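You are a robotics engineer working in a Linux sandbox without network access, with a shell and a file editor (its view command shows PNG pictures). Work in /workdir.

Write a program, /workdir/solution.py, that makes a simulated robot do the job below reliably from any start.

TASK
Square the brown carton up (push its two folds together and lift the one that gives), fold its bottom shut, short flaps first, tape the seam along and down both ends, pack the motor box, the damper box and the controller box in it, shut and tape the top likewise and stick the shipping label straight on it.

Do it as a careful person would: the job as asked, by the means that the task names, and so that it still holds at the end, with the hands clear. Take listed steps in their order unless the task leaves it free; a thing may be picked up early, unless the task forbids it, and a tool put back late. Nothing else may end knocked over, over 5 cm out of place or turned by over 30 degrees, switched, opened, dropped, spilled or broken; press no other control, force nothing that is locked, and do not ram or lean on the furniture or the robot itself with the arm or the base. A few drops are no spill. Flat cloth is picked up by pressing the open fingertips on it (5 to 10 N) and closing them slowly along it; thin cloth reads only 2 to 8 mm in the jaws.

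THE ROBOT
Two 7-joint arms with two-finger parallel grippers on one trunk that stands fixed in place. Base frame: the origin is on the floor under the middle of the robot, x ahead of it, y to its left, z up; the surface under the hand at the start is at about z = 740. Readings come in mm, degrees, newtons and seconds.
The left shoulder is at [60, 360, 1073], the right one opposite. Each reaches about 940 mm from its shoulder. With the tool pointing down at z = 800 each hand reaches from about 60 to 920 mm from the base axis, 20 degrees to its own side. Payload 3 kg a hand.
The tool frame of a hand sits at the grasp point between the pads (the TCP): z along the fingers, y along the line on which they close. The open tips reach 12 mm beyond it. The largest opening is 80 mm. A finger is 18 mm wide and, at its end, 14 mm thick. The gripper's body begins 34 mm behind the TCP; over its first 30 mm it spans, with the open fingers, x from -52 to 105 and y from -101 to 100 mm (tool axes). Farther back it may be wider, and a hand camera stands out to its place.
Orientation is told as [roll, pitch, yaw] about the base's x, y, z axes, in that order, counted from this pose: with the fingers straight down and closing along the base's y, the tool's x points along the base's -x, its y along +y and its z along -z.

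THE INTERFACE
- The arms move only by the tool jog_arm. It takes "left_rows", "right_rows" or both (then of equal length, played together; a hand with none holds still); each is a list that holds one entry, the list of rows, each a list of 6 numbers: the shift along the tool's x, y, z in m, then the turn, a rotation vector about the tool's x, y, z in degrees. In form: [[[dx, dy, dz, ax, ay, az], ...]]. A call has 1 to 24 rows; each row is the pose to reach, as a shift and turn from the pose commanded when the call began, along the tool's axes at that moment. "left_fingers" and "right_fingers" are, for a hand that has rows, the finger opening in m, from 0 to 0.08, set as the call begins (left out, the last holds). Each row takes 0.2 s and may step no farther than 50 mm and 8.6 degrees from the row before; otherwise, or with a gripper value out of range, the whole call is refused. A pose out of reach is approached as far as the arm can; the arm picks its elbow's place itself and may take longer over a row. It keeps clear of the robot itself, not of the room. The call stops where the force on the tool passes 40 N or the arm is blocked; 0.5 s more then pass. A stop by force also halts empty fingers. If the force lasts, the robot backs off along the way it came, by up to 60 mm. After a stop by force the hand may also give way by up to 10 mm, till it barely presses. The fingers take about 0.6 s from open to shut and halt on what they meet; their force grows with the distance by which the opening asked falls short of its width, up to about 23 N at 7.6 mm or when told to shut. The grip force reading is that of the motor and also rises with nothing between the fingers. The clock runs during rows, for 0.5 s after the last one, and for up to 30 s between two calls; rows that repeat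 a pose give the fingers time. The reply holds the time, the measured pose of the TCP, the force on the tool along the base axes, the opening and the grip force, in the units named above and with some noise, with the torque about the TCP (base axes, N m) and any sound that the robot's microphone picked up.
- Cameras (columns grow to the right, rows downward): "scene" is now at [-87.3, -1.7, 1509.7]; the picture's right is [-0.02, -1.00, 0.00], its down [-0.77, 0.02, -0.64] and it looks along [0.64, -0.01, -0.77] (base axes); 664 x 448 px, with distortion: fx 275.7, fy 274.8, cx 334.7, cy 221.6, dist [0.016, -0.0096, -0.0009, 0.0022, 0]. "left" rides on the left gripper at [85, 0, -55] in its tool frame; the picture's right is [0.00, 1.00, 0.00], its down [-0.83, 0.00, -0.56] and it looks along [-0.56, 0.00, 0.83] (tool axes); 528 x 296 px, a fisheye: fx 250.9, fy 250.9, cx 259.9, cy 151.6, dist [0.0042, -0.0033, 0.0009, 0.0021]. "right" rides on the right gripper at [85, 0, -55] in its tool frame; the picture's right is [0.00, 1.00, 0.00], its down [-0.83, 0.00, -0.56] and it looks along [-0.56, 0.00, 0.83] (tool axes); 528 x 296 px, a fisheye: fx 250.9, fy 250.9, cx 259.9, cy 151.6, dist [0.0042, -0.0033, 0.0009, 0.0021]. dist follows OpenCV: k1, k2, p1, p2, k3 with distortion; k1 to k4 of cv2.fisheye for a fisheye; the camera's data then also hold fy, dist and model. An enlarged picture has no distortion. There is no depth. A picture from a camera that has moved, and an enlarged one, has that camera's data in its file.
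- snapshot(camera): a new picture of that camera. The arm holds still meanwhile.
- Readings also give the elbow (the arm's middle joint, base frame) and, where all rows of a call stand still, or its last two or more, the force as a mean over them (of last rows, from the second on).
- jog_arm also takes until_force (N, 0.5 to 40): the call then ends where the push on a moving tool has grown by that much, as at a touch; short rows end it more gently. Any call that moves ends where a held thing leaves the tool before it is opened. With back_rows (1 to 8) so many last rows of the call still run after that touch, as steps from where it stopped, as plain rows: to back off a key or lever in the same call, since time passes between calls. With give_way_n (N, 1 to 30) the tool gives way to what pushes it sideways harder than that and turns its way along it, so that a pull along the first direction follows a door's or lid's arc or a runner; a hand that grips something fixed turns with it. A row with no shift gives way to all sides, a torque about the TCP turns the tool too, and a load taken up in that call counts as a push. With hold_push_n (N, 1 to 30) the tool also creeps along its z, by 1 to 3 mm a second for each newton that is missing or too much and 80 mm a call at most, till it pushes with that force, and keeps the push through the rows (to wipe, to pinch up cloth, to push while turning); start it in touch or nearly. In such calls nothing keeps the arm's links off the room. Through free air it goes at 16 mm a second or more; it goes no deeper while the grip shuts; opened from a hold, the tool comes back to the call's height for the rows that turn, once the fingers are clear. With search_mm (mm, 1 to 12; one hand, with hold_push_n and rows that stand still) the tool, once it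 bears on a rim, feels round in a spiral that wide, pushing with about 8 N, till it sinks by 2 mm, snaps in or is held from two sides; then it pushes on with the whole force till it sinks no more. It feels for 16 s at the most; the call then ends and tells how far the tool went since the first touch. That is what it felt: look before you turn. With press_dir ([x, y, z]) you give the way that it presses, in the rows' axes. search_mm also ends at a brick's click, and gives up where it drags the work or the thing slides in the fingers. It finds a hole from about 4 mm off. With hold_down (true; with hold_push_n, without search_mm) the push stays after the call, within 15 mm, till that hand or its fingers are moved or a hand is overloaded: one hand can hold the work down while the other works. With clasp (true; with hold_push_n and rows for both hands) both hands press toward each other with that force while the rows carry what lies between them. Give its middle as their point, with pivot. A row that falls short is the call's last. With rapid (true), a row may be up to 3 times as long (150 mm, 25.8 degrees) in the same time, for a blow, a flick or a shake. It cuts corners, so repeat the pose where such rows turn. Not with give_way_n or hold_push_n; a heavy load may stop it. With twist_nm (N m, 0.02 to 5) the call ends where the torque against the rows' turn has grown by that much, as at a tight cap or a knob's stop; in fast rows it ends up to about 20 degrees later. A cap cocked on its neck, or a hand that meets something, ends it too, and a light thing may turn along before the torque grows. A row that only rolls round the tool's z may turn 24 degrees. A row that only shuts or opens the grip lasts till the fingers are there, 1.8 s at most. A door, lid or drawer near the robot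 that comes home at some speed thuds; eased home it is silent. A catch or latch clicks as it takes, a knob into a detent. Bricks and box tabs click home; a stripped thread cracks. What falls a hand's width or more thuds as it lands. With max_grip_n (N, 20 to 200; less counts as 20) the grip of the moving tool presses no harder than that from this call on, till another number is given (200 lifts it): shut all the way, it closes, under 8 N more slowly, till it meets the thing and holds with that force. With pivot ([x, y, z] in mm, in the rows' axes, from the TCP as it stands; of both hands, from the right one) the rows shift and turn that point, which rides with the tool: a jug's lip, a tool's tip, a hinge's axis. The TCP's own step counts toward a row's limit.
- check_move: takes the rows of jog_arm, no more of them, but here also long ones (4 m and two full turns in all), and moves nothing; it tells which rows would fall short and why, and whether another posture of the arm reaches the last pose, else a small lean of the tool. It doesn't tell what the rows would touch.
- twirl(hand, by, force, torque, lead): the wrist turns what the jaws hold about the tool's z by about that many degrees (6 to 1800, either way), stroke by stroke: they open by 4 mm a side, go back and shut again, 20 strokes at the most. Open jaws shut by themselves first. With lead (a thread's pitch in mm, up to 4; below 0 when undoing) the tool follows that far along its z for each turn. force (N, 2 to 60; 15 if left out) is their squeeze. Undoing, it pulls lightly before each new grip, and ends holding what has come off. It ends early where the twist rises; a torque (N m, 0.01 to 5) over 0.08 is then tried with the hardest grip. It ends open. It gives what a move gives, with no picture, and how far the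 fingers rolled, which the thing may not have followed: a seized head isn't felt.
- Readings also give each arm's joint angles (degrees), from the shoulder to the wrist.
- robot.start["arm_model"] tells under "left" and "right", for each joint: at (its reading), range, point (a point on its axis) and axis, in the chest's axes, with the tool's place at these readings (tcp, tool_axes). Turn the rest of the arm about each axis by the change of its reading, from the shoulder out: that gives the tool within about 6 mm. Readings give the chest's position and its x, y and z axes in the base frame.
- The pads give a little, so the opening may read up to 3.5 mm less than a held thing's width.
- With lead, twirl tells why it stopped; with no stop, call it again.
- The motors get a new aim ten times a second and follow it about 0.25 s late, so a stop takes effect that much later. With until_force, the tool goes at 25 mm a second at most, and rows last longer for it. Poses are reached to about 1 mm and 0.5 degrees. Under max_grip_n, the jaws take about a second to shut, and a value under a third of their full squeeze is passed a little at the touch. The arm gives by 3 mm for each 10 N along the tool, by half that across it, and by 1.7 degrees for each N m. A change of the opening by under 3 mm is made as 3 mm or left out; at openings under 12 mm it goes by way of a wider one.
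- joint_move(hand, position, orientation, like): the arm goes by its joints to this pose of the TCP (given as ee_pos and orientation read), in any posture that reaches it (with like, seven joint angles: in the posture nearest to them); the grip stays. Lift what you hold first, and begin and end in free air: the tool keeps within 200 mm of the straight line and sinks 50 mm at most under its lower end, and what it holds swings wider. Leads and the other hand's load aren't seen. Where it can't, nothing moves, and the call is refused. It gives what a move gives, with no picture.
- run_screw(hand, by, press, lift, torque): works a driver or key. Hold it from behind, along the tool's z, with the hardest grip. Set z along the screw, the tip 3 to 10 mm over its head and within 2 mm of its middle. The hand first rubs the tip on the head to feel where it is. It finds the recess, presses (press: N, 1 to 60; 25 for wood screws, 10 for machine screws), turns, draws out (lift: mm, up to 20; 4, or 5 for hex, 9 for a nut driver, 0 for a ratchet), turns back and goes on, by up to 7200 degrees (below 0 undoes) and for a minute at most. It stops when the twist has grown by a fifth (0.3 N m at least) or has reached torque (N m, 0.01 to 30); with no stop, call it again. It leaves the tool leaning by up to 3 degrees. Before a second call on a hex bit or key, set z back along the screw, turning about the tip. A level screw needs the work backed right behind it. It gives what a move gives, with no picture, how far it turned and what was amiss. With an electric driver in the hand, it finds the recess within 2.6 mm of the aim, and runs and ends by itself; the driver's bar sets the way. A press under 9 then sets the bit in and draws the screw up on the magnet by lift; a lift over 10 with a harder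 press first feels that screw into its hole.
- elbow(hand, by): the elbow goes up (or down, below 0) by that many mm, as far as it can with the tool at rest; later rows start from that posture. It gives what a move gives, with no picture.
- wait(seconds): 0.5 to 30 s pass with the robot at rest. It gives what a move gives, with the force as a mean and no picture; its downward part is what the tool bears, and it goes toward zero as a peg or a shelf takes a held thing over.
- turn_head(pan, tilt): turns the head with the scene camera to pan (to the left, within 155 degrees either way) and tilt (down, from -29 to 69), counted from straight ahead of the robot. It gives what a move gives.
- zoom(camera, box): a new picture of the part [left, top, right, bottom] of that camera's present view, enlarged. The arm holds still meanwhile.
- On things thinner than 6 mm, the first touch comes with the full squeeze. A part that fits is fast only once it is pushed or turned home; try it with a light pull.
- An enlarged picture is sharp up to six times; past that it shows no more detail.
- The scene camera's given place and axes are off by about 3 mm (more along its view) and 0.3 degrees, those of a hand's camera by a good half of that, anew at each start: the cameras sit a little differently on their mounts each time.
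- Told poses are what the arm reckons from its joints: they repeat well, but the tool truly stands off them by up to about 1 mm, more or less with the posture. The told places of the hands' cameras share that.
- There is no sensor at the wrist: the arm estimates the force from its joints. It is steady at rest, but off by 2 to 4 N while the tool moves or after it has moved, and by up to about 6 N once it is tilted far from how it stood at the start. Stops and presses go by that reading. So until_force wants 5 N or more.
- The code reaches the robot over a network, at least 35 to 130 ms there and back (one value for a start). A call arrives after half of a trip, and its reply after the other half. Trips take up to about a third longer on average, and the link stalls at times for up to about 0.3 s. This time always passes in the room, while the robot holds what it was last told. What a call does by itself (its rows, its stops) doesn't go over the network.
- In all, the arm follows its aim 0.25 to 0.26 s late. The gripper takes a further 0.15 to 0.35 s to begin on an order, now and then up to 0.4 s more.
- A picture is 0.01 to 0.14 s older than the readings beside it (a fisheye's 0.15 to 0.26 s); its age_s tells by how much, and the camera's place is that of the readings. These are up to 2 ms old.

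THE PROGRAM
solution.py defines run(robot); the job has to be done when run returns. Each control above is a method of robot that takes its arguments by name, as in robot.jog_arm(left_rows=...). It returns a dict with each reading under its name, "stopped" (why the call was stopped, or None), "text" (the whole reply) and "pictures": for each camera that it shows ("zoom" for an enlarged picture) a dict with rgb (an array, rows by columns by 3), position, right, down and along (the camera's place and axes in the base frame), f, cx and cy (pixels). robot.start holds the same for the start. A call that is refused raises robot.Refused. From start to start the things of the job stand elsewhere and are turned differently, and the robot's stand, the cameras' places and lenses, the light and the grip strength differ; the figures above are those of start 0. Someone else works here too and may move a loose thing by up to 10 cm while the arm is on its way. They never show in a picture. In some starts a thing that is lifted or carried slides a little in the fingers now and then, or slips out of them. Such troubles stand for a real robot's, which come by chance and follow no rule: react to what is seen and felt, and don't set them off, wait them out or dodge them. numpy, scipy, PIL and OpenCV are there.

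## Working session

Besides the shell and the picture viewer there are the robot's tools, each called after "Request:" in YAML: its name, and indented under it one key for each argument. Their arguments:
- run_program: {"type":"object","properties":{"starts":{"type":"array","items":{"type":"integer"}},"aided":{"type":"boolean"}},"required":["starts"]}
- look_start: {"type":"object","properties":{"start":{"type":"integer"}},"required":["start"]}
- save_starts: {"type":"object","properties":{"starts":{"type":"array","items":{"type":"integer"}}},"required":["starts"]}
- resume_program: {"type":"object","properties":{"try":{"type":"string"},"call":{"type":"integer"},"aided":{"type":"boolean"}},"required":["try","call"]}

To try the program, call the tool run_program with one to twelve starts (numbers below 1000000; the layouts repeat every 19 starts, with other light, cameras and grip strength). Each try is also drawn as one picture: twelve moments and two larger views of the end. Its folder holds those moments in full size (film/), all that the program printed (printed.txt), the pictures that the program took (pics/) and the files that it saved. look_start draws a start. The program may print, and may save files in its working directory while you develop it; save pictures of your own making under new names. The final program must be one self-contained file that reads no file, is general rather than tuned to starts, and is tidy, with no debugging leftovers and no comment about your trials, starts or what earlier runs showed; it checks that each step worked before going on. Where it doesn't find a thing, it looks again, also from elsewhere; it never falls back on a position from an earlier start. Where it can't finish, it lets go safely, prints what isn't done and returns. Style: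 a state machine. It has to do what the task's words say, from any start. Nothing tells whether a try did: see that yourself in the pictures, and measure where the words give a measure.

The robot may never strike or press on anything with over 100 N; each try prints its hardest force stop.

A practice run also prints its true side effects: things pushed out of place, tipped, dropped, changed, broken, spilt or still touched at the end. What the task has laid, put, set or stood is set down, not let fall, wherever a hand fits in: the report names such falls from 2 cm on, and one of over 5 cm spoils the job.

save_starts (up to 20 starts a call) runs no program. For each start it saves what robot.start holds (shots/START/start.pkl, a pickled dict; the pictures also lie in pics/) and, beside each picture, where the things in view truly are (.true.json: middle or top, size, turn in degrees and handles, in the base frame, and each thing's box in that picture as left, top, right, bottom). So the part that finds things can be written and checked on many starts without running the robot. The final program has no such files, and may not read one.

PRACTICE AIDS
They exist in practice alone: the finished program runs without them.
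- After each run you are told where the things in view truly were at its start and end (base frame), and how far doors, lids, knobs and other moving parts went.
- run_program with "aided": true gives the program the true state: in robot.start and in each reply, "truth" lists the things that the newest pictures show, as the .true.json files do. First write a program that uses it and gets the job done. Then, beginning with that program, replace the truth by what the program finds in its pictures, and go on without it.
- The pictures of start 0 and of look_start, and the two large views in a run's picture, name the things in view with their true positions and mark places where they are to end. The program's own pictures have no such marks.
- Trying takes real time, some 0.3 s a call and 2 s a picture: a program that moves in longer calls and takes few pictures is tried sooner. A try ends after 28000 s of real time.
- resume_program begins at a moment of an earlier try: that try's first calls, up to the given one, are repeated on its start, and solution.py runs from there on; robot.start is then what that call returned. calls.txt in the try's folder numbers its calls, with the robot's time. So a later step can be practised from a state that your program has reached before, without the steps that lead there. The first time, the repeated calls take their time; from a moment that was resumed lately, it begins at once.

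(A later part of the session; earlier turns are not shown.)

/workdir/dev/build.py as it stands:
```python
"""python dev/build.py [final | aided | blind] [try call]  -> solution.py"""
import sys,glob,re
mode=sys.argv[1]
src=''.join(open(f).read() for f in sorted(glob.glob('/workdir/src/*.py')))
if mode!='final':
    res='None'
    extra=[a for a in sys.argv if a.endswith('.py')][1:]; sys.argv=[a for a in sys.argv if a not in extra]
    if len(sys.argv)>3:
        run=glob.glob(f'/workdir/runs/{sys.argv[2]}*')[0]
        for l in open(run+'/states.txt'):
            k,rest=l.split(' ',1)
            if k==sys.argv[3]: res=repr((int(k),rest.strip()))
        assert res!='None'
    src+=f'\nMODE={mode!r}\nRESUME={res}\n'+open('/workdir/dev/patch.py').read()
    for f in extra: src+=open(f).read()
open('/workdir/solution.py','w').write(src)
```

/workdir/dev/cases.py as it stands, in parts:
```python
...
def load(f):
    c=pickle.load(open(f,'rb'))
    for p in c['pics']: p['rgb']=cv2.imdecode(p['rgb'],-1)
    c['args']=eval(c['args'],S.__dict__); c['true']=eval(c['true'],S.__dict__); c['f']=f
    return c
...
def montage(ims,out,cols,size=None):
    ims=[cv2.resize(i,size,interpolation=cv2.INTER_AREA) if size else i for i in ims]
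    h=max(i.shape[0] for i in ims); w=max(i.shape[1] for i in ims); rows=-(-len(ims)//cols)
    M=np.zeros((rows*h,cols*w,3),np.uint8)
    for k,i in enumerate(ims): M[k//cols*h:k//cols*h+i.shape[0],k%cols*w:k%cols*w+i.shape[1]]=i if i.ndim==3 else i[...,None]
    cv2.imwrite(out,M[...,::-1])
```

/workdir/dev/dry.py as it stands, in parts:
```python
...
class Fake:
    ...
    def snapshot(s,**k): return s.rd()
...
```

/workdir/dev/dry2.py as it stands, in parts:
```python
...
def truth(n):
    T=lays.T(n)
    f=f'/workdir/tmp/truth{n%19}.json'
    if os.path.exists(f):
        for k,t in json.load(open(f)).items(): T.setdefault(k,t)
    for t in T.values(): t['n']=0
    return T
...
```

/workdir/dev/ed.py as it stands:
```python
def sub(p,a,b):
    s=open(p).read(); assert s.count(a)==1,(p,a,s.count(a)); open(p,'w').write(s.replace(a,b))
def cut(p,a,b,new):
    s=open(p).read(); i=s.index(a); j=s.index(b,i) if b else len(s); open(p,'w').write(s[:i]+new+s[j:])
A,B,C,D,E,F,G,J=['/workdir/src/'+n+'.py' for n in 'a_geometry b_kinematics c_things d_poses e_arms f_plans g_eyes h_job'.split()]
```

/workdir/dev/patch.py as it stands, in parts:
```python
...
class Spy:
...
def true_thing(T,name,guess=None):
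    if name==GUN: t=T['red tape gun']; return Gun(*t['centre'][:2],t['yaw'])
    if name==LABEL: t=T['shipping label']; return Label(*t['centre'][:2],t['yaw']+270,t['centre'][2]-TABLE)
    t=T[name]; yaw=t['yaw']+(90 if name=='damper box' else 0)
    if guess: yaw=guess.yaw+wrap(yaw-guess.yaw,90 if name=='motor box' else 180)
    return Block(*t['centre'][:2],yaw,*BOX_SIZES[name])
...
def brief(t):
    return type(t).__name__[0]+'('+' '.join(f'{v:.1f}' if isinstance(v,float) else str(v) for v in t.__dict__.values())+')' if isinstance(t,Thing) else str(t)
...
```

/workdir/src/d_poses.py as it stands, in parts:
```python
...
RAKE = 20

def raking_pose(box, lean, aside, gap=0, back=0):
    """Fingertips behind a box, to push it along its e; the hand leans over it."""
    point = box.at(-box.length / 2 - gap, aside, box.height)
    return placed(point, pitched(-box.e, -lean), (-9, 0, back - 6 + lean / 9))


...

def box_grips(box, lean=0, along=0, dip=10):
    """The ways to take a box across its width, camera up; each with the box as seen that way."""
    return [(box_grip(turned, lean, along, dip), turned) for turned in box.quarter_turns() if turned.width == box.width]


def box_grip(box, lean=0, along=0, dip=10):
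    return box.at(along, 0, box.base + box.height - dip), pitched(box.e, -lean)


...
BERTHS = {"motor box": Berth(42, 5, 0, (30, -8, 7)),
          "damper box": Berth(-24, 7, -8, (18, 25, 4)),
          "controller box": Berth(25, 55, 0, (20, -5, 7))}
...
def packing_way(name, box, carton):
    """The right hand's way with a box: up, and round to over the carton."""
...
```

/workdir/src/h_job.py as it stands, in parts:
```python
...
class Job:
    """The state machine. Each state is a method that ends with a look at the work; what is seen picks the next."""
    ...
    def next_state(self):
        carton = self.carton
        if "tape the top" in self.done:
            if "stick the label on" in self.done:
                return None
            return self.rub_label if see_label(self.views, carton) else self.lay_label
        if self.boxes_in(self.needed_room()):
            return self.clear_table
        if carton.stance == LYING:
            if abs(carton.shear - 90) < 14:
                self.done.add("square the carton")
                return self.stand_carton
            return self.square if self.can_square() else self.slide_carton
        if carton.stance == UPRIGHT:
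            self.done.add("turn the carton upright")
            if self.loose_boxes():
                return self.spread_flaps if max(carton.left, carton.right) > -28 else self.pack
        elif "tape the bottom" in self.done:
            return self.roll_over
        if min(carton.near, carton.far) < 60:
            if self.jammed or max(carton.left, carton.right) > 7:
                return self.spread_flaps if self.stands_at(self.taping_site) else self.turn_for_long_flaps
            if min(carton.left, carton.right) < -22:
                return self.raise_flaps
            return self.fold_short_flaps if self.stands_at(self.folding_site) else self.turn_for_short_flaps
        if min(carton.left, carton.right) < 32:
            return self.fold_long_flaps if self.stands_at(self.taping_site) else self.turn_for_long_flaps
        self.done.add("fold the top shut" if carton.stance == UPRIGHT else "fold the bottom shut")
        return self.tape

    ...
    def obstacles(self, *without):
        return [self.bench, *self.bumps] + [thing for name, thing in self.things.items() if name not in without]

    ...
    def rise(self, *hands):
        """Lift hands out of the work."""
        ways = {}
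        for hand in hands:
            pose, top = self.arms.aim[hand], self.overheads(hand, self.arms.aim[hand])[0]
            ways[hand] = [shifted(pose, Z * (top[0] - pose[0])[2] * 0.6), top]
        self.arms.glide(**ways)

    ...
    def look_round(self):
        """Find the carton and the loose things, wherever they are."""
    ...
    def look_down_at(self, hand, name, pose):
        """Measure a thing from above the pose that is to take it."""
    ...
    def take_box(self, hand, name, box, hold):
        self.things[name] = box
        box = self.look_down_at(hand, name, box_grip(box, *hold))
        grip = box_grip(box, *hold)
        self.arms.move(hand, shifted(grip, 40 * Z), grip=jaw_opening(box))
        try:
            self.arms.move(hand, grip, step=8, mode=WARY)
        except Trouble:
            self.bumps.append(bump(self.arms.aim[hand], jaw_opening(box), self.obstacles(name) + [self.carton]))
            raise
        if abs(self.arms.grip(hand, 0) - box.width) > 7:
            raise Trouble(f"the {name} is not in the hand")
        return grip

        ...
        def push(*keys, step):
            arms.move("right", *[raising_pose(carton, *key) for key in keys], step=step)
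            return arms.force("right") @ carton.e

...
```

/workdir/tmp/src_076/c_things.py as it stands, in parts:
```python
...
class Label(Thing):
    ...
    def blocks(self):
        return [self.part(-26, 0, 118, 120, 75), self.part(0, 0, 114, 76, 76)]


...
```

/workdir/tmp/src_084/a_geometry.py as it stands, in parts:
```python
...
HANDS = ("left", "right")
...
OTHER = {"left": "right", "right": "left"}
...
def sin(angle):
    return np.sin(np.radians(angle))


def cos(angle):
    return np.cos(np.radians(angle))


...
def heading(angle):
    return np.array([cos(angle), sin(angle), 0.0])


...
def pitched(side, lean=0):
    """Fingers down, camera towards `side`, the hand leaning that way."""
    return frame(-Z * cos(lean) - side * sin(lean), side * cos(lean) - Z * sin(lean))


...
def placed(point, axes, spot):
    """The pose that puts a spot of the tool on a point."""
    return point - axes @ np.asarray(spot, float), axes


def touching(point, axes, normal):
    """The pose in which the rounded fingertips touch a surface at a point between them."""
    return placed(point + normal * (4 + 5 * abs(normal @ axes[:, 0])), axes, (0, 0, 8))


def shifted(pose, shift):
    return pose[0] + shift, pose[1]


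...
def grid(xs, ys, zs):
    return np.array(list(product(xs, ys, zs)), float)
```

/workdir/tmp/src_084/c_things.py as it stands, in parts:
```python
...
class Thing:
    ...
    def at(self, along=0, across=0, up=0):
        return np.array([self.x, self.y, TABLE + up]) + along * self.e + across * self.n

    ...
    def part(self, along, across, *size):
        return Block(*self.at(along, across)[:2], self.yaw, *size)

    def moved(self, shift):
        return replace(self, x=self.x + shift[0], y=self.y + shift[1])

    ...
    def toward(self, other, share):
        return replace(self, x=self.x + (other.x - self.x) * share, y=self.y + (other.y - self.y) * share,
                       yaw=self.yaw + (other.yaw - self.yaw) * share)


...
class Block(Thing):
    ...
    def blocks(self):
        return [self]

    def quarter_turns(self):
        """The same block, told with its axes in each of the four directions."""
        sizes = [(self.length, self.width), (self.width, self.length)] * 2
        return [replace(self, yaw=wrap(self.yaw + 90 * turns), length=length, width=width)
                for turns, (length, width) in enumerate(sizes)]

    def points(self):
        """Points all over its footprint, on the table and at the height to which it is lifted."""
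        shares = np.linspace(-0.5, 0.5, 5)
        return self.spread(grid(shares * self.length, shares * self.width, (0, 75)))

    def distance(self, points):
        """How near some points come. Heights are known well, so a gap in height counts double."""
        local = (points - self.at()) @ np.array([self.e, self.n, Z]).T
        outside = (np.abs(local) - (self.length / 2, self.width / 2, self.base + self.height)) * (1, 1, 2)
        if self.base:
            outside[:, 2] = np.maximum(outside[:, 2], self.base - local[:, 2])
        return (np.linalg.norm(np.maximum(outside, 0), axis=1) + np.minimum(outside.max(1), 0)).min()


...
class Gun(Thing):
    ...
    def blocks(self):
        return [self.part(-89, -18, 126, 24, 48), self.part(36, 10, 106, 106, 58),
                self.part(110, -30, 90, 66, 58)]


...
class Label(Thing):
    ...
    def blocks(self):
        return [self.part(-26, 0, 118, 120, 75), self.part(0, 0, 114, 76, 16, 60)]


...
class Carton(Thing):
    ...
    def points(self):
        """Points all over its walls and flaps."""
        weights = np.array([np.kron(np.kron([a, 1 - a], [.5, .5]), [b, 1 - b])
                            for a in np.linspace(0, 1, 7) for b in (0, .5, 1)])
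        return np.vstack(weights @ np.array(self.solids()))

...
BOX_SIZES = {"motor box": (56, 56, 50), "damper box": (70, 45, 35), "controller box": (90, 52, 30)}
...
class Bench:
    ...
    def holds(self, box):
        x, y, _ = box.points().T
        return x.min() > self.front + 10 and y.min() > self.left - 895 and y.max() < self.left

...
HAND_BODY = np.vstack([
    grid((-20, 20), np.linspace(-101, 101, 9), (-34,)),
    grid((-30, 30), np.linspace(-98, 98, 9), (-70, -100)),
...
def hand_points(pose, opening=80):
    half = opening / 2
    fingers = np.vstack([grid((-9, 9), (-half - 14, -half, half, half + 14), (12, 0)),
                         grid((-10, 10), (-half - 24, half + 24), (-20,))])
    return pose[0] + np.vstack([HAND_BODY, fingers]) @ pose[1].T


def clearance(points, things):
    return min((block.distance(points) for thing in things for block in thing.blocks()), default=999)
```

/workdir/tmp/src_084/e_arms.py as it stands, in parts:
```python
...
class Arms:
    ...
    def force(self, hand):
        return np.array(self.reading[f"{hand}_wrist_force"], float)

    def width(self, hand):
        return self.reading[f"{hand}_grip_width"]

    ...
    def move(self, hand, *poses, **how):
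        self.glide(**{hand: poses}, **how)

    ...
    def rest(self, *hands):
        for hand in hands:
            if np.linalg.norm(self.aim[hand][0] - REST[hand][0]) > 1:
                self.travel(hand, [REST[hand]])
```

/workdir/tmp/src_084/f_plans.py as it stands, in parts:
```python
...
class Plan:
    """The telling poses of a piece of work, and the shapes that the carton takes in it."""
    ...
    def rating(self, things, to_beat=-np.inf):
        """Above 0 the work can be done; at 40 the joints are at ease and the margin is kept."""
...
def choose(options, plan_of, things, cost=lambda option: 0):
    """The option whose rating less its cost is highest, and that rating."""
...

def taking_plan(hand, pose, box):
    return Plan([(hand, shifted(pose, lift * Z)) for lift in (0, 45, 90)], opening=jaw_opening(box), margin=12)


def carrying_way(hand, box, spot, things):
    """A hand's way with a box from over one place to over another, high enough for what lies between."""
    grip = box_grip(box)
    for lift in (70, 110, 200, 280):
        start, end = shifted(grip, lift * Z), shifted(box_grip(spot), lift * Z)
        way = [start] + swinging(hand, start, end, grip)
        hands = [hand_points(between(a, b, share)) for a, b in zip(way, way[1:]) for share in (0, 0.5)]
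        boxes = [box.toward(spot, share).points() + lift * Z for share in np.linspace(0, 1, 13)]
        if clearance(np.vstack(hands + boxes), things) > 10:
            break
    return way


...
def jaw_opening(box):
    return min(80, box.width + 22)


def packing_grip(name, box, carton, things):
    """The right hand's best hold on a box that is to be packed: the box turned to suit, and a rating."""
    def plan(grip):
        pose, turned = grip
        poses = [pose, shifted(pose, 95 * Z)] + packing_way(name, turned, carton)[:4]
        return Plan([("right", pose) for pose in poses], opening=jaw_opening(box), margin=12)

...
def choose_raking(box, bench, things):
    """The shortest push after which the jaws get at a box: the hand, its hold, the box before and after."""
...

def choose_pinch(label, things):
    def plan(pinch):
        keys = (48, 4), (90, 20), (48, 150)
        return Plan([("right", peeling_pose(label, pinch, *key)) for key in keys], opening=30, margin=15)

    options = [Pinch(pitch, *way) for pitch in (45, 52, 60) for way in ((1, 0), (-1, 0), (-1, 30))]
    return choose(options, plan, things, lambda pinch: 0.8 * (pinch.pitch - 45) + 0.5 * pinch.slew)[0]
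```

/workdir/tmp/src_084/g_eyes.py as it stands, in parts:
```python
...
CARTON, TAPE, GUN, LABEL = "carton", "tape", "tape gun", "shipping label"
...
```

```bash
cd /workdir && cat dev/log.py; cat runs/083_start68/printed.txt; ls runs/083_start68 runs/083_start68/film
```

```text
"""python dev/log.py run [from_call [to_call]] [-q] [-a]"""
import sys,glob,re
a=[x for x in sys.argv[1:] if x[0]!='-']; run=sorted(glob.glob(f'/workdir/runs/{a[0]}*'))[0]; lo=int(a[1]) if len(a)>1 else 0; hi=int(a[2]) if len(a)>2 else 1e9; n=0; skip=False
for l in open(run+'/moves.txt'):
    l=l.rstrip(); m=re.match(r'(\d+) ',l)
    if m: n=int(m[1])
    if l.startswith('=='): n=int(l.split()[-1])
    if not lo<=n<=hi: continue
    if l.startswith('      true'):
        if skip: continue
    else: skip='-a' not in sys.argv and 'FAILED' not in l and (l.startswith(('    spot ','    see_bench')) or l.startswith('    see ') and prev.startswith('    spot ')); prev=l
    if skip: continue
    if '-s' in sys.argv and m and '!!' not in l and 'REFUSED' not in l: continue
    if '-q' not in sys.argv: l=re.sub(r' q\[[^]]*\]','',l)
    l=re.sub(r'^(\d+) [\d.]+ (jo[gi]) ',lambda m:m[1]+(' J ' if m[2]=='joi' else ' '),l).replace(' (the readings are from after the stop); the commanded pose is now the measured one','')
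    print(l[:260])
   reach 236 pack:1817 put_in:1835 right hand out of reach, approached as far as the arm can: row 1
pack: stopped in row 7 (left hand): the force on the tool changed by as much as was asked; the commanded pose now lies on the row's line, as far along as the tool got
pack: stopped in row 7 (left hand): the force on the tool changed by as much as was asked; the commanded pose now lies on the row's line, as far along as the tool got
pack: stopped in row 7 (left hand): the force on the tool changed by as much as was asked; the commanded pose now lies on the row's line, as far along as the tool got
pack: stopped in row 5 (right hand): the force on the tool changed by as much as was asked; the commanded pose now lies on the row's line, as far along as the tool got
too much trouble 296
calls 296 real 480
runs/083_start68:
calls.txt
case_003_see_bench.pkl
case_003_spot_carton.pkl
case_003_spot_con.pkl
case_003_spot_dam.pkl
case_003_spot_mot.pkl
case_003_spot_shi.pkl
case_003_spot_tap.pkl
case_007_see_carton.pkl
case_010_see_bench.pkl
case_010_spot_carton.pkl
case_010_spot_con.pkl
case_010_spot_dam.pkl
case_010_spot_mot.pkl
case_010_spot_shi.pkl
case_010_spot_tap.pkl
case_031_see_carton.pkl
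case_051_see_carton.pkl
case_069_see_carton.pkl
case_073_see_mot.pkl
case_085_see_con.pkl
case_094_see_carton.pkl
case_107_see_carton.pkl
case_120_see_carton.pkl
case_132_see_carton.pkl
case_135_see_tap.pkl
case_184_see_carton.pkl
case_184_see_tape.pkl
case_200_see_carton.pkl
case_213_see_carton.pkl
case_224_see_carton.pkl
case_224_see_packed_mot.pkl
case_228_see_mot.pkl
case_248_see_carton.pkl
case_248_see_packed_dam.pkl
case_248_see_packed_mot.pkl
case_252_see_dam.pkl
case_258_spot_carton.pkl
case_258_spot_con.pkl
case_258_spot_dam.pkl
case_258_spot_shi.pkl
case_258_spot_tap.pkl
case_262_see_carton.pkl
case_262_see_packed_dam.pkl
case_266_see_dam.pkl
case_272_spot_carton.pkl
case_272_spot_con.pkl
case_272_spot_dam.pkl
case_272_spot_shi.pkl
case_272_spot_tap.pkl
case_276_see_carton.pkl
case_276_see_packed_dam.pkl
case_280_see_dam.pkl
case_286_spot_carton.pkl
case_286_spot_con.pkl
case_286_spot_dam.pkl
case_286_spot_shi.pkl
case_286_spot_tap.pkl
case_290_see_carton.pkl
case_290_see_packed_dam.pkl
case_294_see_dam.pkl
film
film.png
moves.txt
pics
printed.txt
solution.py
states.txt
truth.json

runs/083_start68/film:
00_0s.png
01_33s.png
02_59s.png
03_87s.png
04_121s.png
05_153s.png
06_190s.png
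07_242s.png
08_305s.png
09_380s.png
10_474s.png
11_586s.png
```

```bash
cd /workdir && grep "^248 " runs/083_start68/states.txt | cut -c1-1300; ls runs/083_start68/pics | sed -n 28,45p; cat dev/cases.py
```

```text
248 {'bench': Bench(front=435.796573213741, left=203.783477058773, leaflet=Block(x=894.1095824815288, y=-252.44980672116293, yaw=-8.0, length=0, width=420.39126797623106, height=265, base=0)), 'carton': Carton(x=599.296573213741, y=-276.25, yaw=7.8125, stance='upright', shear=92.5, left=-37.5, right=-41.0, near=0, far=0, sealed=False), 'outcome': None, 'things': {'tape gun': Gun(x=681.2196293713307, y=-623.3805180498166, yaw=1.25), 'shipping label': Label(x=731.0958052862156, y=67.27441938139958, yaw=187.5, up=75), 'damper box': Block(x=606.9027945541726, y=138.93854099695153, yaw=50.0, length=70, width=45, height=35, base=0), 'controller box': Block(x=593.8093517762126, y=-38.76505611348974, yaw=-22.75, length=90, width=52, height=30, base=0)}, 'squaring_site': Carton(x=575.796573213741, y=-260, yaw=-95, stance='lying', shear=2, left=0, right=0, near=0, far=0, sealed=False), 'folding_site': Carton(x=600.796573213741, y=-280, yaw=-35, stance='bottom up', shear=90, left=0, right=0, near=0, far=0, sealed=False), 'taping_site': Carton(x=600.796573213741, y=-280, yaw=15, stance='bottom up', shear=90, left=0, right=0, near=0, far=0, sealed=False), 'gun_home': Gun(x=676.7196293713307, y=-618.8805180498166, yaw=1.25), 'done': {'pack the motor box', 'fold the bottom shut', 'square the ca
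028_left.png
029_right.json
029_right.png
032_left.json
032_left.png
033_right.json
033_right.png
037_zoom.json
037_zoom.png
038_zoom.json
038_zoom.png
064_zoom.json
064_zoom.png
065_zoom.json
065_zoom.png
073_left.json
073_left.png
077_left.json
import pickle,cv2,glob,sys,numpy as np
sys.path[:0]=['/workdir/dev','/workdir/tmp']
src=''.join(open(f).read() for f in sorted(glob.glob('/workdir/src/*.py')))
open('/workdir/tmp/all.py','w').write(src)
import importlib; S=importlib.import_module('all')
pt=open('/workdir/dev/patch.py').read(); exec(pt[pt.index('def true_carton'):pt.index('def keep')],S.__dict__)
np.set_printoptions(suppress=True, precision=1, legacy='1.25')
def load(f):
    c=pickle.load(open(f,'rb'))
    for p in c['pics']: p['rgb']=cv2.imdecode(p['rgb'],-1)
    c['args']=eval(c['args'],S.__dict__); c['true']=eval(c['true'],S.__dict__); c['f']=f
    return c
def files(pat,runs='*'): return sorted(glob.glob(f'/workdir/runs/{runs}/case_*_{pat}.pkl'))
def montage(ims,out,cols,size=None):
    ims=[cv2.resize(i,size,interpolation=cv2.INTER_AREA) if size else i for i in ims]
    h=max(i.shape[0] for i in ims); w=max(i.shape[1] for i in ims); rows=-(-len(ims)//cols)
    M=np.zeros((rows*h,cols*w,3),np.uint8)
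    for k,i in enumerate(ims): M[k//cols*h:k//cols*h+i.shape[0],k%cols*w:k%cols*w+i.shape[1]]=i if i.ndim==3 else i[...,None]
    cv2.imwrite(out,M[...,::-1])
```

```bash
cd /workdir && python - <<'E'
import sys; sys.path.insert(0,'dev')
import cases; from all import *
ims=[cases.load(f'runs/083_start68/{n}.pkl')['pics'][0]['rgb'] for n in('case_252_see_dam','case_258_spot_dam','case_294_see_dam')]
cases.montage(ims,'tmp/m.png',3,(560,500))
d=eval([l for l in open('runs/083_start68/states.txt') if l.startswith('248 ')][0].split(' ',1)[1])
b=d['things']['damper box']; bench=d['bench']
things=[bench,d['things'][GUN],d['things'][LABEL],d['carton']]
for hand in HANDS:
    for p,t in box_grips(b):
        print(hand,t.yaw,taking_plan(hand,p,b).rating(things),[round(clearance(taking_plan(hand,p,b).points(),[x])) for x in things],[round(x.distance(taking_plan(hand,p,b).points())) for x in bench.blocks()[-4:]])
hand,hold,start,goal=choose_raking(b,bench,things); print(hand,hold,start,goal)
for k in((start,*hold,4,60),(start,*hold,4),(goal,*hold)):
    p=raking_pose(*k); print(p[0],[round(clearance(hand_points(p,RAKE),[x])) for x in things])
print(packing_grip('damper box',b,d['carton'],things[:3]))
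import json; T=json.load(open('runs/083_start68/truth.json'))
for k,t in T.items():
    if 'carton' not in k or 'leaf' in k: print(k,t.get('centre'),t.get('size'),t.get('yaw'),t.get('foot_top_z'))
E
```

```text
left 50.0 -7.345601032767513 [28, 618, -2, 194] [28, 214, 721, 663]
left -130.0 -7.345601032767513 [28, 618, -2, 194] [28, 214, 721, 663]
right 50.0 -7.345601032767513 [28, 618, -2, 194] [28, 214, 721, 663]
right -130.0 -7.345601032767513 [28, 618, -2, 194] [28, 214, 721, 663]
left (42, 0) Block(x=606.9027945541726, y=138.93854099695153, yaw=-130.0, length=70, width=45, height=35, base=0) Block(x=568.3355379729802, y=92.97587440981286, yaw=-130.0, length=70, width=45, height=35, base=0)
[611.  143.9 824.6] [73, 597, 43, 158]
[636.8 174.6 780. ] [12, 608, 5, 169]
[595.7 125.6 780. ] [54, 562, 9, 131]
(Block(x=606.9027945541726, y=138.93854099695153, yaw=-130.0, length=70, width=45, height=35, base=0), 9.481394444879166)
motor box [592.0, -235.0, 769.0] [56.0, 56.0, 50.0] 98.0 [743.0, 794.0]
damper box [607.0, 142.0, 757.0] [45.0, 70.0, 35.0] -35.0 [740.0, 775.0]
controller box [589.0, -38.0, 755.0] [90.0, 52.0, 30.0] 158.0 [740.0, 770.0]
shipping label [733.0, 71.0, 815.0] [76.0, 114.0, 0.0] -83.0 [814.0, 816.0]
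label feeder [759.0, 75.0, 777.0] [120.0, 118.0, 75.0] -83.0 [740.0, 815.0]
landing cloth [595.0, 289.0, 760.0] None None None
lens filter tin [545.0, 625.0, 761.0] [40.0, 40.0, 42.0] -90.0 [740.0, 782.0]
red tape gun [681.0, -625.0, 769.0] [307.0, 125.0, 58.0] 2.0 [740.0, 798.0]
spare motor [545.0, 530.0, 763.0] [36.0, 36.0, 47.0] -90.0 [740.0, 787.0]
spare battery [545.0, 720.0, 762.0] [30.0, 56.0, 45.0] -90.0 [740.0, 785.0]
wind meter [650.0, 578.0, 760.0] [36.0, 60.0, 40.0] -90.0 [740.0, 780.0]
carton leaflet [987.0, -261.0, 873.0] [420.0, 193.0, 265.0] -97.0 [740.0, 1005.0]
spinner cap [775.0, -855.0, 751.0] [22.0, 22.0, 23.0] -90.0 [740.0, 763.0]
spare tape roll [945.0, -655.0, 764.0] [108.0, 108.0, 48.0] -90.0 [740.0, 788.0]
outgoing parcel [995.0, 95.0, 775.0] [170.0, 130.0, 70.0] -86.0 [740.0, 810.0]
```

View /workdir/tmp/m.png

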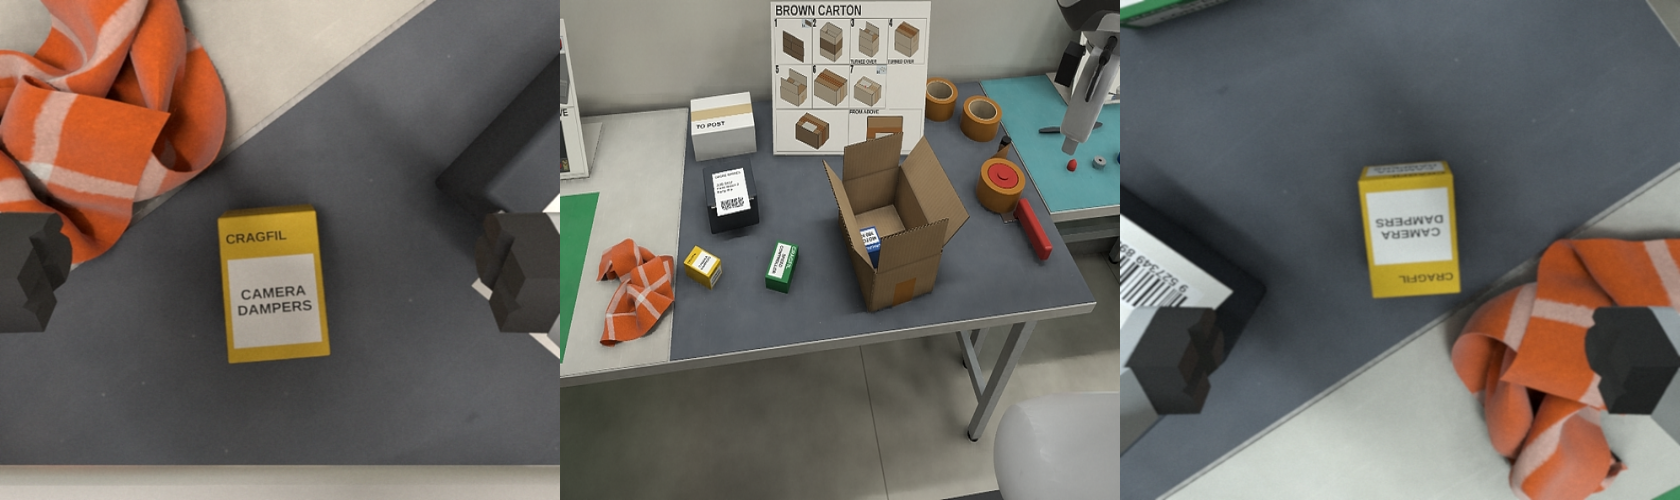

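```bash
cd /workdir && cat > dev/x_drag.py <<'E'

def run(robot):
    spy=Spy(robot); job=Job(spy); arms=job.arms; job.look_round(); T=spy.truth
    def tell(tag,name,hand):
        spy.snapshot(camera=hand); t=T[name]; print('  ',tag,t['centre'],'yaw',t['yaw'],'tilt',t['tilt'],'F',arms.force(hand))
    for name in BOX_SIZES:
        for opening,lean,cam,angle,depth in((0,0,0,90,3),(16,0,90,-90,3),(0,30,90,90,3),(0,30,0,-90,4),(16,30,180,45,4)):
            b=job.things[name]; hand='left' if b.y>-100 else 'right'; arms.rest(OTHER[hand])
            things=job.obstacles(name)+[job.carton]
            def dp(b,up,c): return touching(b.at(up=b.height+up),pitched(heading(c),lean),Z)
            d=heading(b.yaw+angle)*45
            if clearance(b.moved(d).points(),things)<5 or not job.bench.holds(b.moved(d)): d=-d
            if clearance(b.moved(d).points(),things)<5 or not job.bench.holds(b.moved(d)): print('skip',name); continue
            c,r=choose([b.yaw+cam,b.yaw+cam+180],lambda c:Plan([(hand,dp(x,0,c)) for x in(b,b.moved(d))],opening=opening,margin=10),things)
            if r<10: print('skip2',name); continue
            try:
                b=job.look_down_at(hand,name,dp(b,0,c))
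                print(name,opening,lean,cam,angle,depth,'want',d.round())
                arms.move(hand,dp(b,40,c),dp(b,8,c),grip=opening); tell('over',name,hand)
                arms.move(hand,dp(b,-depth,c),step=3); tell('down',name,hand)
                arms.move(hand,dp(b.moved(d),-depth,c),step=6); tell('drag',name,hand)
                arms.move(hand,dp(b.moved(d),30,c),step=6); tell('up  ',name,hand)
            except Trouble as e: print('T',e)
            job.rise(hand); job.things[name]=true_thing(T,name)
E
python dev/build.py blind dev/x_drag.py
```

```text
(no output)
```

Request:
run_program:
  starts: [68]
  aided: true

```text
start 68: the program ran to its end; ended at 175 s after 140 calls; force stops 7, the hardest at 41 N; side effects: none; picture: runs/085_start68/film.png
truly, at the start (base frame, mm): brown carton middle [595.0, -272.0, 742.0], turned -94.0 degrees; motor box middle [498.0, 40.0, 765.0], turned 14.0 degrees; brown carton inside top [550.0, -269.0, 818.0], turned -94.0 degrees; damper box middle [607.0, 142.0, 757.0], turned -35.0 degrees; controller box middle [580.0, -63.0, 755.0], turned 157.0 degrees; shipping label middle [733.0, 71.0, 815.0], turned -83.0 degrees; brown carton back wall middle [584.0, -422.0, 751.0], turned to 178.0 degrees (shut 90.0, open 0.0); brown carton back bottom flap middle [495.0, -415.0, 751.0], turned to 0.0 degrees (shut 90.0, open 0.0); brown carton left wall middle [597.0, -237.0, 748.0], turned to 2.0 degrees (shut 90.0, open 0.0); brown carton front bottom flap middle [506.0, -266.0, 742.0], turned to 0.0 degrees (shut 90.0, open 0.0); brown carton left bottom flap middle [513.0, -231.0, 748.0], turned to 0.0 degrees (shut 90.0, open 0.0); brown carton back top flap middle [672.0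, -429.0, 751.0], turned to 0.0 degrees (shut 90.0, open 0.0); brown carton front top flap middle [683.0, -279.0, 742.0], turned to 0.0 degrees (shut 90.0, open 0.0); brown carton left top flap middle [682.0, -244.0, 748.0], turned to 0.0 degrees (shut 90.0, open 0.0); label feeder middle [759.0, 75.0, 777.0], turned -83.0 degrees; landing cloth middle [595.0, 289.0, 760.0], its own corners [[621.0, 389.0, 741.0], [656.0, 310.0, 756.0], [626.0, 238.0, 782.0], [478.0, 326.0, 741.0]], 23% lying open
truly, at the end (base frame, mm): brown carton middle [595.0, -272.0, 742.0], turned -94.0 degrees; motor box middle [500.0, 45.0, 765.0], turned 12.0 degrees; brown carton inside top [550.0, -269.0, 818.0], turned -94.0 degrees; damper box middle [629.0, 40.0, 757.0], turned -57.0 degrees; controller box middle [551.0, -81.0, 755.0], turned 157.0 degrees; shipping label middle [733.0, 71.0, 815.0], turned -83.0 degrees; brown carton left bottom flap middle [513.0, -231.0, 748.0], turned to 0.0 degrees (shut 90.0, open 0.0); brown carton left wall middle [597.0, -237.0, 748.0], turned to 2.0 degrees (shut 90.0, open 0.0); brown carton front bottom flap middle [506.0, -266.0, 742.0], turned to 0.0 degrees (shut 90.0, open 0.0); brown carton left top flap middle [682.0, -244.0, 748.0], turned to 0.0 degrees (shut 90.0, open 0.0); label feeder middle [759.0, 75.0, 777.0], turned -83.0 degrees; brown carton back bottom flap middle [495.0, -415.0, 751.0], turned to 0.0 degrees (shut 90.0, open 0.0); brown carton back wall middle [584.0, -422.0, 751.0], turned to 178.0 degrees (shut 90.0, open 0.0); brown carton back top flap middle [672.0, -429.0, 751.0], turned to 0.0 degrees (shut 90.0, open 0.0)
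truly, parts that move: brown carton back wall turns from 90 (shut) to 0 (open) degrees: 178 at the start, 178 to 178 on the way, 178 at the end; brown carton back bottom flap turns from 90 (shut) to 0 (open) degrees: 0 at the start, 0 to 0 on the way, 0 at the end; brown carton left wall turns from 90 (shut) to 0 (open) degrees: 2 at the start, 2 to 2 on the way, 2 at the end; brown carton front bottom flap turns from 90 (shut) to 0 (open) degrees: 0 at the start, 0 to 0 on the way, 0 at the end; brown carton left bottom flap turns from 90 (shut) to 0 (open) degrees: 0 at the start, 0 to 0 on the way, 0 at the end; brown carton back top flap turns from 90 (shut) to 0 (open) degrees: 0 at the start, 0 to 0 on the way, 0 at the end; brown carton front top flap turns from 90 (shut) to 0 (open) degrees: 0 at the start, 0 to 0 on the way, 0 at the end; brown carton left top flap turns from 90 (shut) to 0 (open) degrees: 0 at the start, 0 to 0 on the way, 0 at the end
 757.0] yaw -57.0 tilt 0 F [1.1 1.  0.7]
damper box 16 0 90 -90 3 want [-25.  38.  -0.]
   over [635.0, 67.0, 757.0] yaw -57.0 tilt 0 F [-0.4  0.9 -0.9]
   down [635.0, 67.0, 757.0] yaw -57.0 tilt 0 F [-1.2  3.1  6.5]
   drag [623.0, 85.0, 768.0] yaw -57.0 tilt 46 F [-3.6  2.5 17.7]
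T stopped in row 2 (left hand): the force on the tool passed its limit at 40 N (the readings are from after the stop); the commanded pose is now the measured one
damper box 0 30 90 90 3 want [-25.  38.   0.]
   over [634.0, 69.0, 757.0] yaw -57.0 tilt 0 F [ 1.2  1.5 -1.1]
   down [634.0, 69.0, 757.0] yaw -57.0 tilt 0 F [-0.6  1.   6.1]
T stopped in row 6 (left hand): the force on the tool passed its limit at 40 N (the readings are from after the stop); the commanded pose is now the measured one
skip2 damper box
damper box 16 30 180 45 4 want [ -9. -44.  -0.]
   over [634.0, 69.0, 757.0] yaw -57.0 tilt 0 F [1.3 2.2 2.6]
   down [634.0, 69.0, 757.0] yaw -57.0 tilt 0 F [-1.5  3.2 10.6]
T stopped in row 8 (left hand): the force on the tool passed its limit at 40 N (the readings are from after the stop); the commanded pose is now the measured one
controller box 0 0 0 90 3 want [17. 42.  0.]
   over [580.0, -63.0, 755.0] yaw 157.0 tilt 0 F [ 0.6  1.8 -0.3]
   down [580.0, -63.0, 755.0] yaw 157.0 tilt 0 F [-1.1  3.9  6.5]
T stopped in row 4 (left hand): the force on the tool passed its limit at 40 N (the readings are from after the stop); the commanded pose is now the measured one
controller box 16 0 90 -90 3 want [-18. -41.  -0.]
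   over [581.0, -61.0, 755.0] yaw 157.0 tilt 0 F [ 0.9  1.9 -0.2]
   down [581.0, -61.0, 755.0] yaw 157.0 tilt 0 F [-2.   2.1  4.6]
T stopped in row 5 (left hand): the force on the tool passed its limit at 40 N (the readings are from after the stop); the commanded pose is now the measured one
skip2 controller box
controller box 0 30 0 -90 4 want [-18. -41.  -0.]
   over [581.0, -64.0, 755.0] yaw 157.0 tilt 0 F [ 0.9  1.3 -1.9]
   down [581.0, -65.0, 755.0] yaw 157.0 tilt 0 F [0.4 3.9 8.8]
T stopped in row 4 (left hand): the force on the tool passed its limit at 40 N (the readings are from after the stop); the commanded pose is now the measured one
controller box 16 30 180 45 4 want [-42. -17.   0.]
   over [581.0, -68.0, 755.0] yaw 157.0 tilt 0 F [-2.2  1.2  1.6]
   down [581.0, -68.0, 755.0] yaw 157.0 tilt 0 F [-6.4  5.2 12.3]
   drag [552.0, -80.0, 755.0] yaw 157.0 tilt 0 F [ 4.1  3.4 10.2]
   up   [551.0, -81.0, 755.0] yaw 157.0 tilt 0 F [-0.7 -0.4  1.3]
```

```bash
cd /workdir && head -32 runs/085_start68/printed.txt
```

```text
motor box 0 0 0 90 3 want [-8. 44.  0.]
   over [498.0, 40.0, 765.0] yaw 14.0 tilt 0 F [0.3 2.1 1.2]
   down [498.0, 40.0, 765.0] yaw 14.0 tilt 0 F [-1.7  3.4  8.4]
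   drag [494.0, 58.0, 775.0] yaw 13.0 tilt 29 F [-9.4 -4.9 31.4]
   up   [497.0, 43.0, 765.0] yaw 13.0 tilt 0 F [-0.6  1.2 -0.5]
motor box 16 0 90 -90 3 want [-10.  44.  -0.]
   over [497.0, 43.0, 765.0] yaw 13.0 tilt 0 F [-1.1  0.  -0.4]
   down [497.0, 43.0, 765.0] yaw 13.0 tilt 0 F [-1.9  3.7 10.1]
   drag [492.0, 65.0, 777.0] yaw 13.0 tilt 39 F [-4.8  3.6 31.3]
   up   [497.0, 43.0, 765.0] yaw 13.0 tilt 0 F [-0.2  2.1  0.2]
motor box 0 30 90 90 3 want [-10.  44.   0.]
   over [497.0, 43.0, 765.0] yaw 13.0 tilt 0 F [ 2.4  2.5 -2. ]
   down [497.0, 43.0, 765.0] yaw 13.0 tilt 0 F [ 1.  -1.5  8.6]
   drag [497.0, 43.0, 765.0] yaw 13.0 tilt 0 F [ 2.2  0.7 -2. ]
   up   [497.0, 43.0, 765.0] yaw 13.0 tilt 0 F [ 1.6  1.1 -1. ]
motor box 0 30 0 -90 4 want [-10.  44.  -0.]
   over [497.0, 43.0, 765.0] yaw 13.0 tilt 0 F [-0.8  1.2  0.4]
   down [497.0, 43.0, 765.0] yaw 13.0 tilt 0 F [-4.3  3.6 14.7]
T stopped in row 8 (left hand): the force on the tool passed its limit at 41 N (the readings are from after the stop); the commanded pose is now the measured one
motor box 16 30 180 45 4 want [24. 38.  0.]
   over [497.0, 44.0, 765.0] yaw 13.0 tilt 0 F [-0.3  0.6  1.3]
   down [497.0, 44.0, 765.0] yaw 13.0 tilt 0 F [-3.5  3.3 13.3]
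   drag [512.0, 56.0, 779.0] yaw 10.0 tilt 27 F [ 6.1 -7.8 20.9]
   up   [500.0, 45.0, 765.0] yaw 12.0 tilt 0 F [0.3 1.2 1.8]
damper box 0 0 0 90 3 want [ 34. -29.  -0.]
   over [633.0, 69.0, 757.0] yaw -54.0 tilt 0 F [-0.9  0.9  1.7]
   down [634.0, 69.0, 757.0] yaw -54.0 tilt 0 F [0.4 2.2 0.5]
   drag [635.0, 67.0, 757.0] yaw -57.0 tilt 0 F [-0.5  2.5  1.1]
   up   [635.0, 67.0, 757.0] yaw -57.0 tilt 0 F [1.1 1.  0.7]
damper box 16 0 90 -90 3 want [-25.  38.  -0.]
   over [635.0, 67.0, 757.0] yaw -57.0 tilt 0 F [-0.4  0.9 -0.9]
   down [635.0, 67.0, 757.0] yaw -57.0 tilt 0 F [-1.2  3.1  6.5]
```

```bash
cd /workdir && python - <<'E'
import sys; sys.path.insert(0,'dev')
from ed import *
sub(C,"return [self.part(-26, 0, 118, 120, 75), self.part(0, 0, 114, 76, 16, 60)]","return [self.part(-26, 0, 118, 120, 75), self.part(0, 0, 114, 76, 76)]")
sub(C,"""        if self.base:
            outside[:, 2] = np.maximum(outside[:, 2], self.base - local[:, 2])
""","")
sub(C,"(self.length / 2, self.width / 2, self.base + self.height)) * (1, 1, 2)","(self.length / 2, self.width / 2, self.height)) * (1, 1, 2)")
sub(C,"grid((-20, 20), np.linspace(-101, 101, 9), (-34,)),","grid((-20, 20), np.linspace(-101, 101, 15), (-34,)),")
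sub(D,'''def raking_pose(box, lean, aside, gap=0, back=0):
    """Fingertips behind a box, to push it along its e; the hand leans over it."""
    point = box.at(-box.length / 2 - gap, aside, box.height)
    return placed(point, pitched(-box.e, -lean), (-9, 0, back - 6 + lean / 9))
''','''def raking_pose(box, lean, aside, twist, gap=0, back=0):
    """Fingertips behind a box, to push it along its e; the hand leans over it, or stands upright and twisted."""
    point = box.at(-box.length / 2 - gap - (RAKE / 2 + 14) * abs(sin(twist)), aside, box.height)
    return placed(point, pitched(-heading(box.yaw + twist), -lean), (-9 * cos(twist), 0, back - 6 + lean / 9))
''')
sub(D,'''def box_grips(box, lean=0, along=0, dip=10):
    """The ways to take a box across its width, camera up; each with the box as seen that way."""
    return [(box_grip(turned, lean, along, dip), turned) for turned in box.quarter_turns() if turned.width == box.width]


''','')
sub(C,'''    def points(self):
        """Points all over its footprint''','''    def half_turns(self):
        """Those of its quarter turns that keep its width."""
        return [turned for turned in self.quarter_turns() if turned.width == self.width]

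    def points(self):
        """Points all over its footprint''')
cut(F,'def taking_plan','def carrying_way','''def taking_plan(hand, box, hold):
    poses = [shifted(box_grip(box, *hold), lift * Z) for lift in (0, 45, 90)]
    return Plan([(hand, pose) for pose in poses], opening=jaw_opening(box), margin=12)


def choose_taking(hand, box, things):
    """A hand's best hold on a box, by its middle if that will do: the box turned to suit, the hold and a rating."""
    options = [(turned, hold) for turned in box.quarter_turns() if turned.width < 72
               for hold in [(0, 0, 10), (0, turned.length / 2 - 14, 7)]
               + [(lean, 14 - turned.length / 2, 7) for lean in (0, 25, 45)]]
    (turned, hold), rating = choose(
        options, lambda option: taking_plan(hand, *option), things,
        lambda option: 0.1 * option[1][0] + 8 * bool(option[1][1]) + 12 * (option[0].width > box.width))
    return turned, hold, rating


''')
sub(F,'''def carrying_way(hand, box, spot, things):''','''def carrying_way(hand, box, spot, hold, things):''')
sub(F,'''    grip = box_grip(box)
    for lift''','''    grip = box_grip(box, *hold)
    for lift''')
sub(F,"shifted(box_grip(spot), lift * Z)","shifted(box_grip(spot, *hold), lift * Z)")
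cut(F,'''    def plan(grip):
        pose, turned = grip''','def choose_pinch','''    def plan(turned):
        pose = box_grip(turned, *BERTHS[name].hold)
        poses = [pose, shifted(pose, 95 * Z)] + packing_way(name, turned, carton)[:4]
        return Plan([("right", pose) for pose in poses], opening=jaw_opening(box), margin=12)

    return choose(box.half_turns(), plan, things + [carton])


def choose_raking(box, bench, things):
    """The shortest push after which the jaws get at a box: the hand, its hold, the box before and after; or None."""
    def jaw_room(goal):
        grips = [box_grip(turned) for turned in replace(box, x=goal.x, y=goal.y).half_turns()]
        return max(clearance(hand_points(grip, jaw_opening(box)), things) for grip in grips)

    room = min(0, clearance(box.points(), things))
    pushes = [(start, start.moved(way * start.e)) for way in range(30, 160, 15) for start in box.quarter_turns()]
    pushes = [(start, goal) for start, goal in pushes if bench.holds(goal) and all(
        clearance(start.toward(goal, share).points(), things) > room + 8 * share for share in (0.3, 0.6, 1))]
    holds = [(lean, aside, 0) for lean in (0, 15, 30, 42) for aside in (0, 18, -18)]
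    holds += [(0, 0, twist) for twist in (45, 90, 135, 180, -45, -90, -135)]
    for start, goal in sorted(pushes, key=lambda push: -min(12, jaw_room(push[1]))):
        def plan(option):
            hand, hold = option
            poses = [raking_pose(start, *hold, 4, back) for back in (60, 30, 0)]
            poses += [raking_pose(start.toward(goal, share), *hold) for share in (0.5, 1)]
            return Plan([(hand, pose) for pose in poses], opening=RAKE, margin=10)

        option, rating = choose(product(HANDS, holds), plan, things,
                                lambda option: np.abs(option[1]) @ (0.1, 0.4, 0) + 6 * bool(option[1][2]))
        if rating > 16:
            return *option, start, goal
    return None


''')
E
cat > tmp/hem.py <<'E'
import sys,glob,time,pickle; sys.path.insert(0,'dev')
import cases; from all import *
rng=np.random.default_rng(int(sys.argv[1])); seen={}
for f in sorted(glob.glob('runs/08[0-3]*/states.txt')):
    n=int(f.split('start')[1].split('/')[0])%19
    for l in open(f):
        for st in('pack','clear_table'):
            if f"'state': '{st}'" in l and (n,st) not in seen:
                try: seen[n,st]=eval(l.split(' ',1)[1])
                except Exception as e: pass
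print(len(seen)); C=Counter(); bad=[]
for rep in range(int(sys.argv[2])):
  for (n,st),d in seen.items():
    names=[k for k in BOX_SIZES if k in d['things']]; name=names[rng.integers(len(names))]
    things=[d['bench'],d['carton']]+[t for k,t in d['things'].items() if k!=name]
    for _ in range(50):
        b=d['things'][name].moved(heading(rng.uniform(0,360))*rng.uniform(40,100)); b=replace(b,yaw=b.yaw+rng.uniform(-25,25))
        if d['bench'].holds(b) and clearance(b.points(),things)>4: break
    else: continue
    t0=time.time()
    R=[choose_taking(h,b,things) for h in HANDS]; t,hold,r=max(R,key=lambda x:x[2])
    plain=max(taking_plan(h,t_,()).rating(things) for h in HANDS for t_ in b.half_turns())
    if plain>=16: k='plain'
    elif r>=16: k='ext'+str(hold[0])+('L' if t.width>b.width else '')
    else:
        rk=choose_raking(b,d['bench'],things)
        k='rake'+('T' if rk[1][2] else '') if rk else 'none'
        if not rk:
            th2=[d['bench'],d['carton']]+[t for k,t in d['things'].items() if k not in BOX_SIZES]
            k+=' boxes' if max(choose_taking(h,b,th2)[2] for h in HANDS)>=16 or choose_raking(b,d['bench'],th2) else ''
            bad.append((n,st,name,b,things)); print(k,n,st,name,cases.S.brief(b),round(r),[round(clearance(b.points(),[x])) for x in things],round(time.time()-t0))
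    C[st,k]+=1
print(sorted(C.items())); pickle.dump(bad,open(f'tmp/bad{sys.argv[1]}.pkl','wb'))
E
export OMP_NUM_THREADS=1; timeout 500 python tmp/hem.py 1 12
```

```text
35
none 2 pack motor box B(712.4 -106.3 -69.8 56 56 50 0) 0 [10, 48, 367, 118, 259, 288] 2
none 2 pack motor box B(719.4 -5.6 -68.4 56 56 50 0) 13 [10, 95, 466, 26, 359, 226] 2
none 6 pack controller box B(732.1 -43.6 85.0 90 52 30 0) -73 [165, 11, 482, 9, 67, 116] 3
none 12 clear_table controller box B(580.7 148.2 87.7 90 52 30 0) -20 [29, 147, 621, 11, 267, 83] 2
none 13 pack controller box B(689.8 87.9 205.0 90 52 30 0) -47 [33, 190, 610, 5, 510, 113] 2
none 2 pack controller box B(502.5 67.9 118.8 90 52 30 0) -17 [100, 134, 519, 9, 88, 437] 4
none 6 clear_table controller box B(741.8 26.5 66.7 90 52 30 0) -57 [90, 100, 546, 9, 71, 109] 3
none 14 pack controller box B(781.4 -74.7 19.8 90 52 30 0) 13 [131, 32, 421, 35, 182, 140] 5
none 12 clear_table controller box B(586.9 38.0 102.2 90 52 30 0) -9 [136, 39, 507, 5, 191, 88] 2
none boxes 3 clear_table controller box B(607.8 0.1 65.2 90 52 30 0) 2 [117, 106, 515, 45, 5, 22] 1
none 8 pack controller box B(748.0 161.9 -7.1 90 52 30 0) -20 [24, 281, 675, 6, 171, 65] 1
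[(('clear_table', 'ext0'), 12), (('clear_table', 'ext0L'), 13), (('clear_table', 'ext25'), 9), (('clear_table', 'ext45'), 3), (('clear_table', 'ext45L'), 1), (('clear_table', 'none'), 3), (('clear_table', 'none boxes'), 1), (('clear_table', 'plain'), 159), (('clear_table', 'rake'), 5), (('clear_table', 'rakeT'), 5), (('pack', 'ext0'), 12), (('pack', 'ext0L'), 10), (('pack', 'ext25'), 5), (('pack', 'ext25L'), 2), (('pack', 'ext45'), 3), (('pack', 'none'), 7), (('pack', 'plain'), 147), (('pack', 'rake'), 7), (('pack', 'rakeT'), 5)]
```

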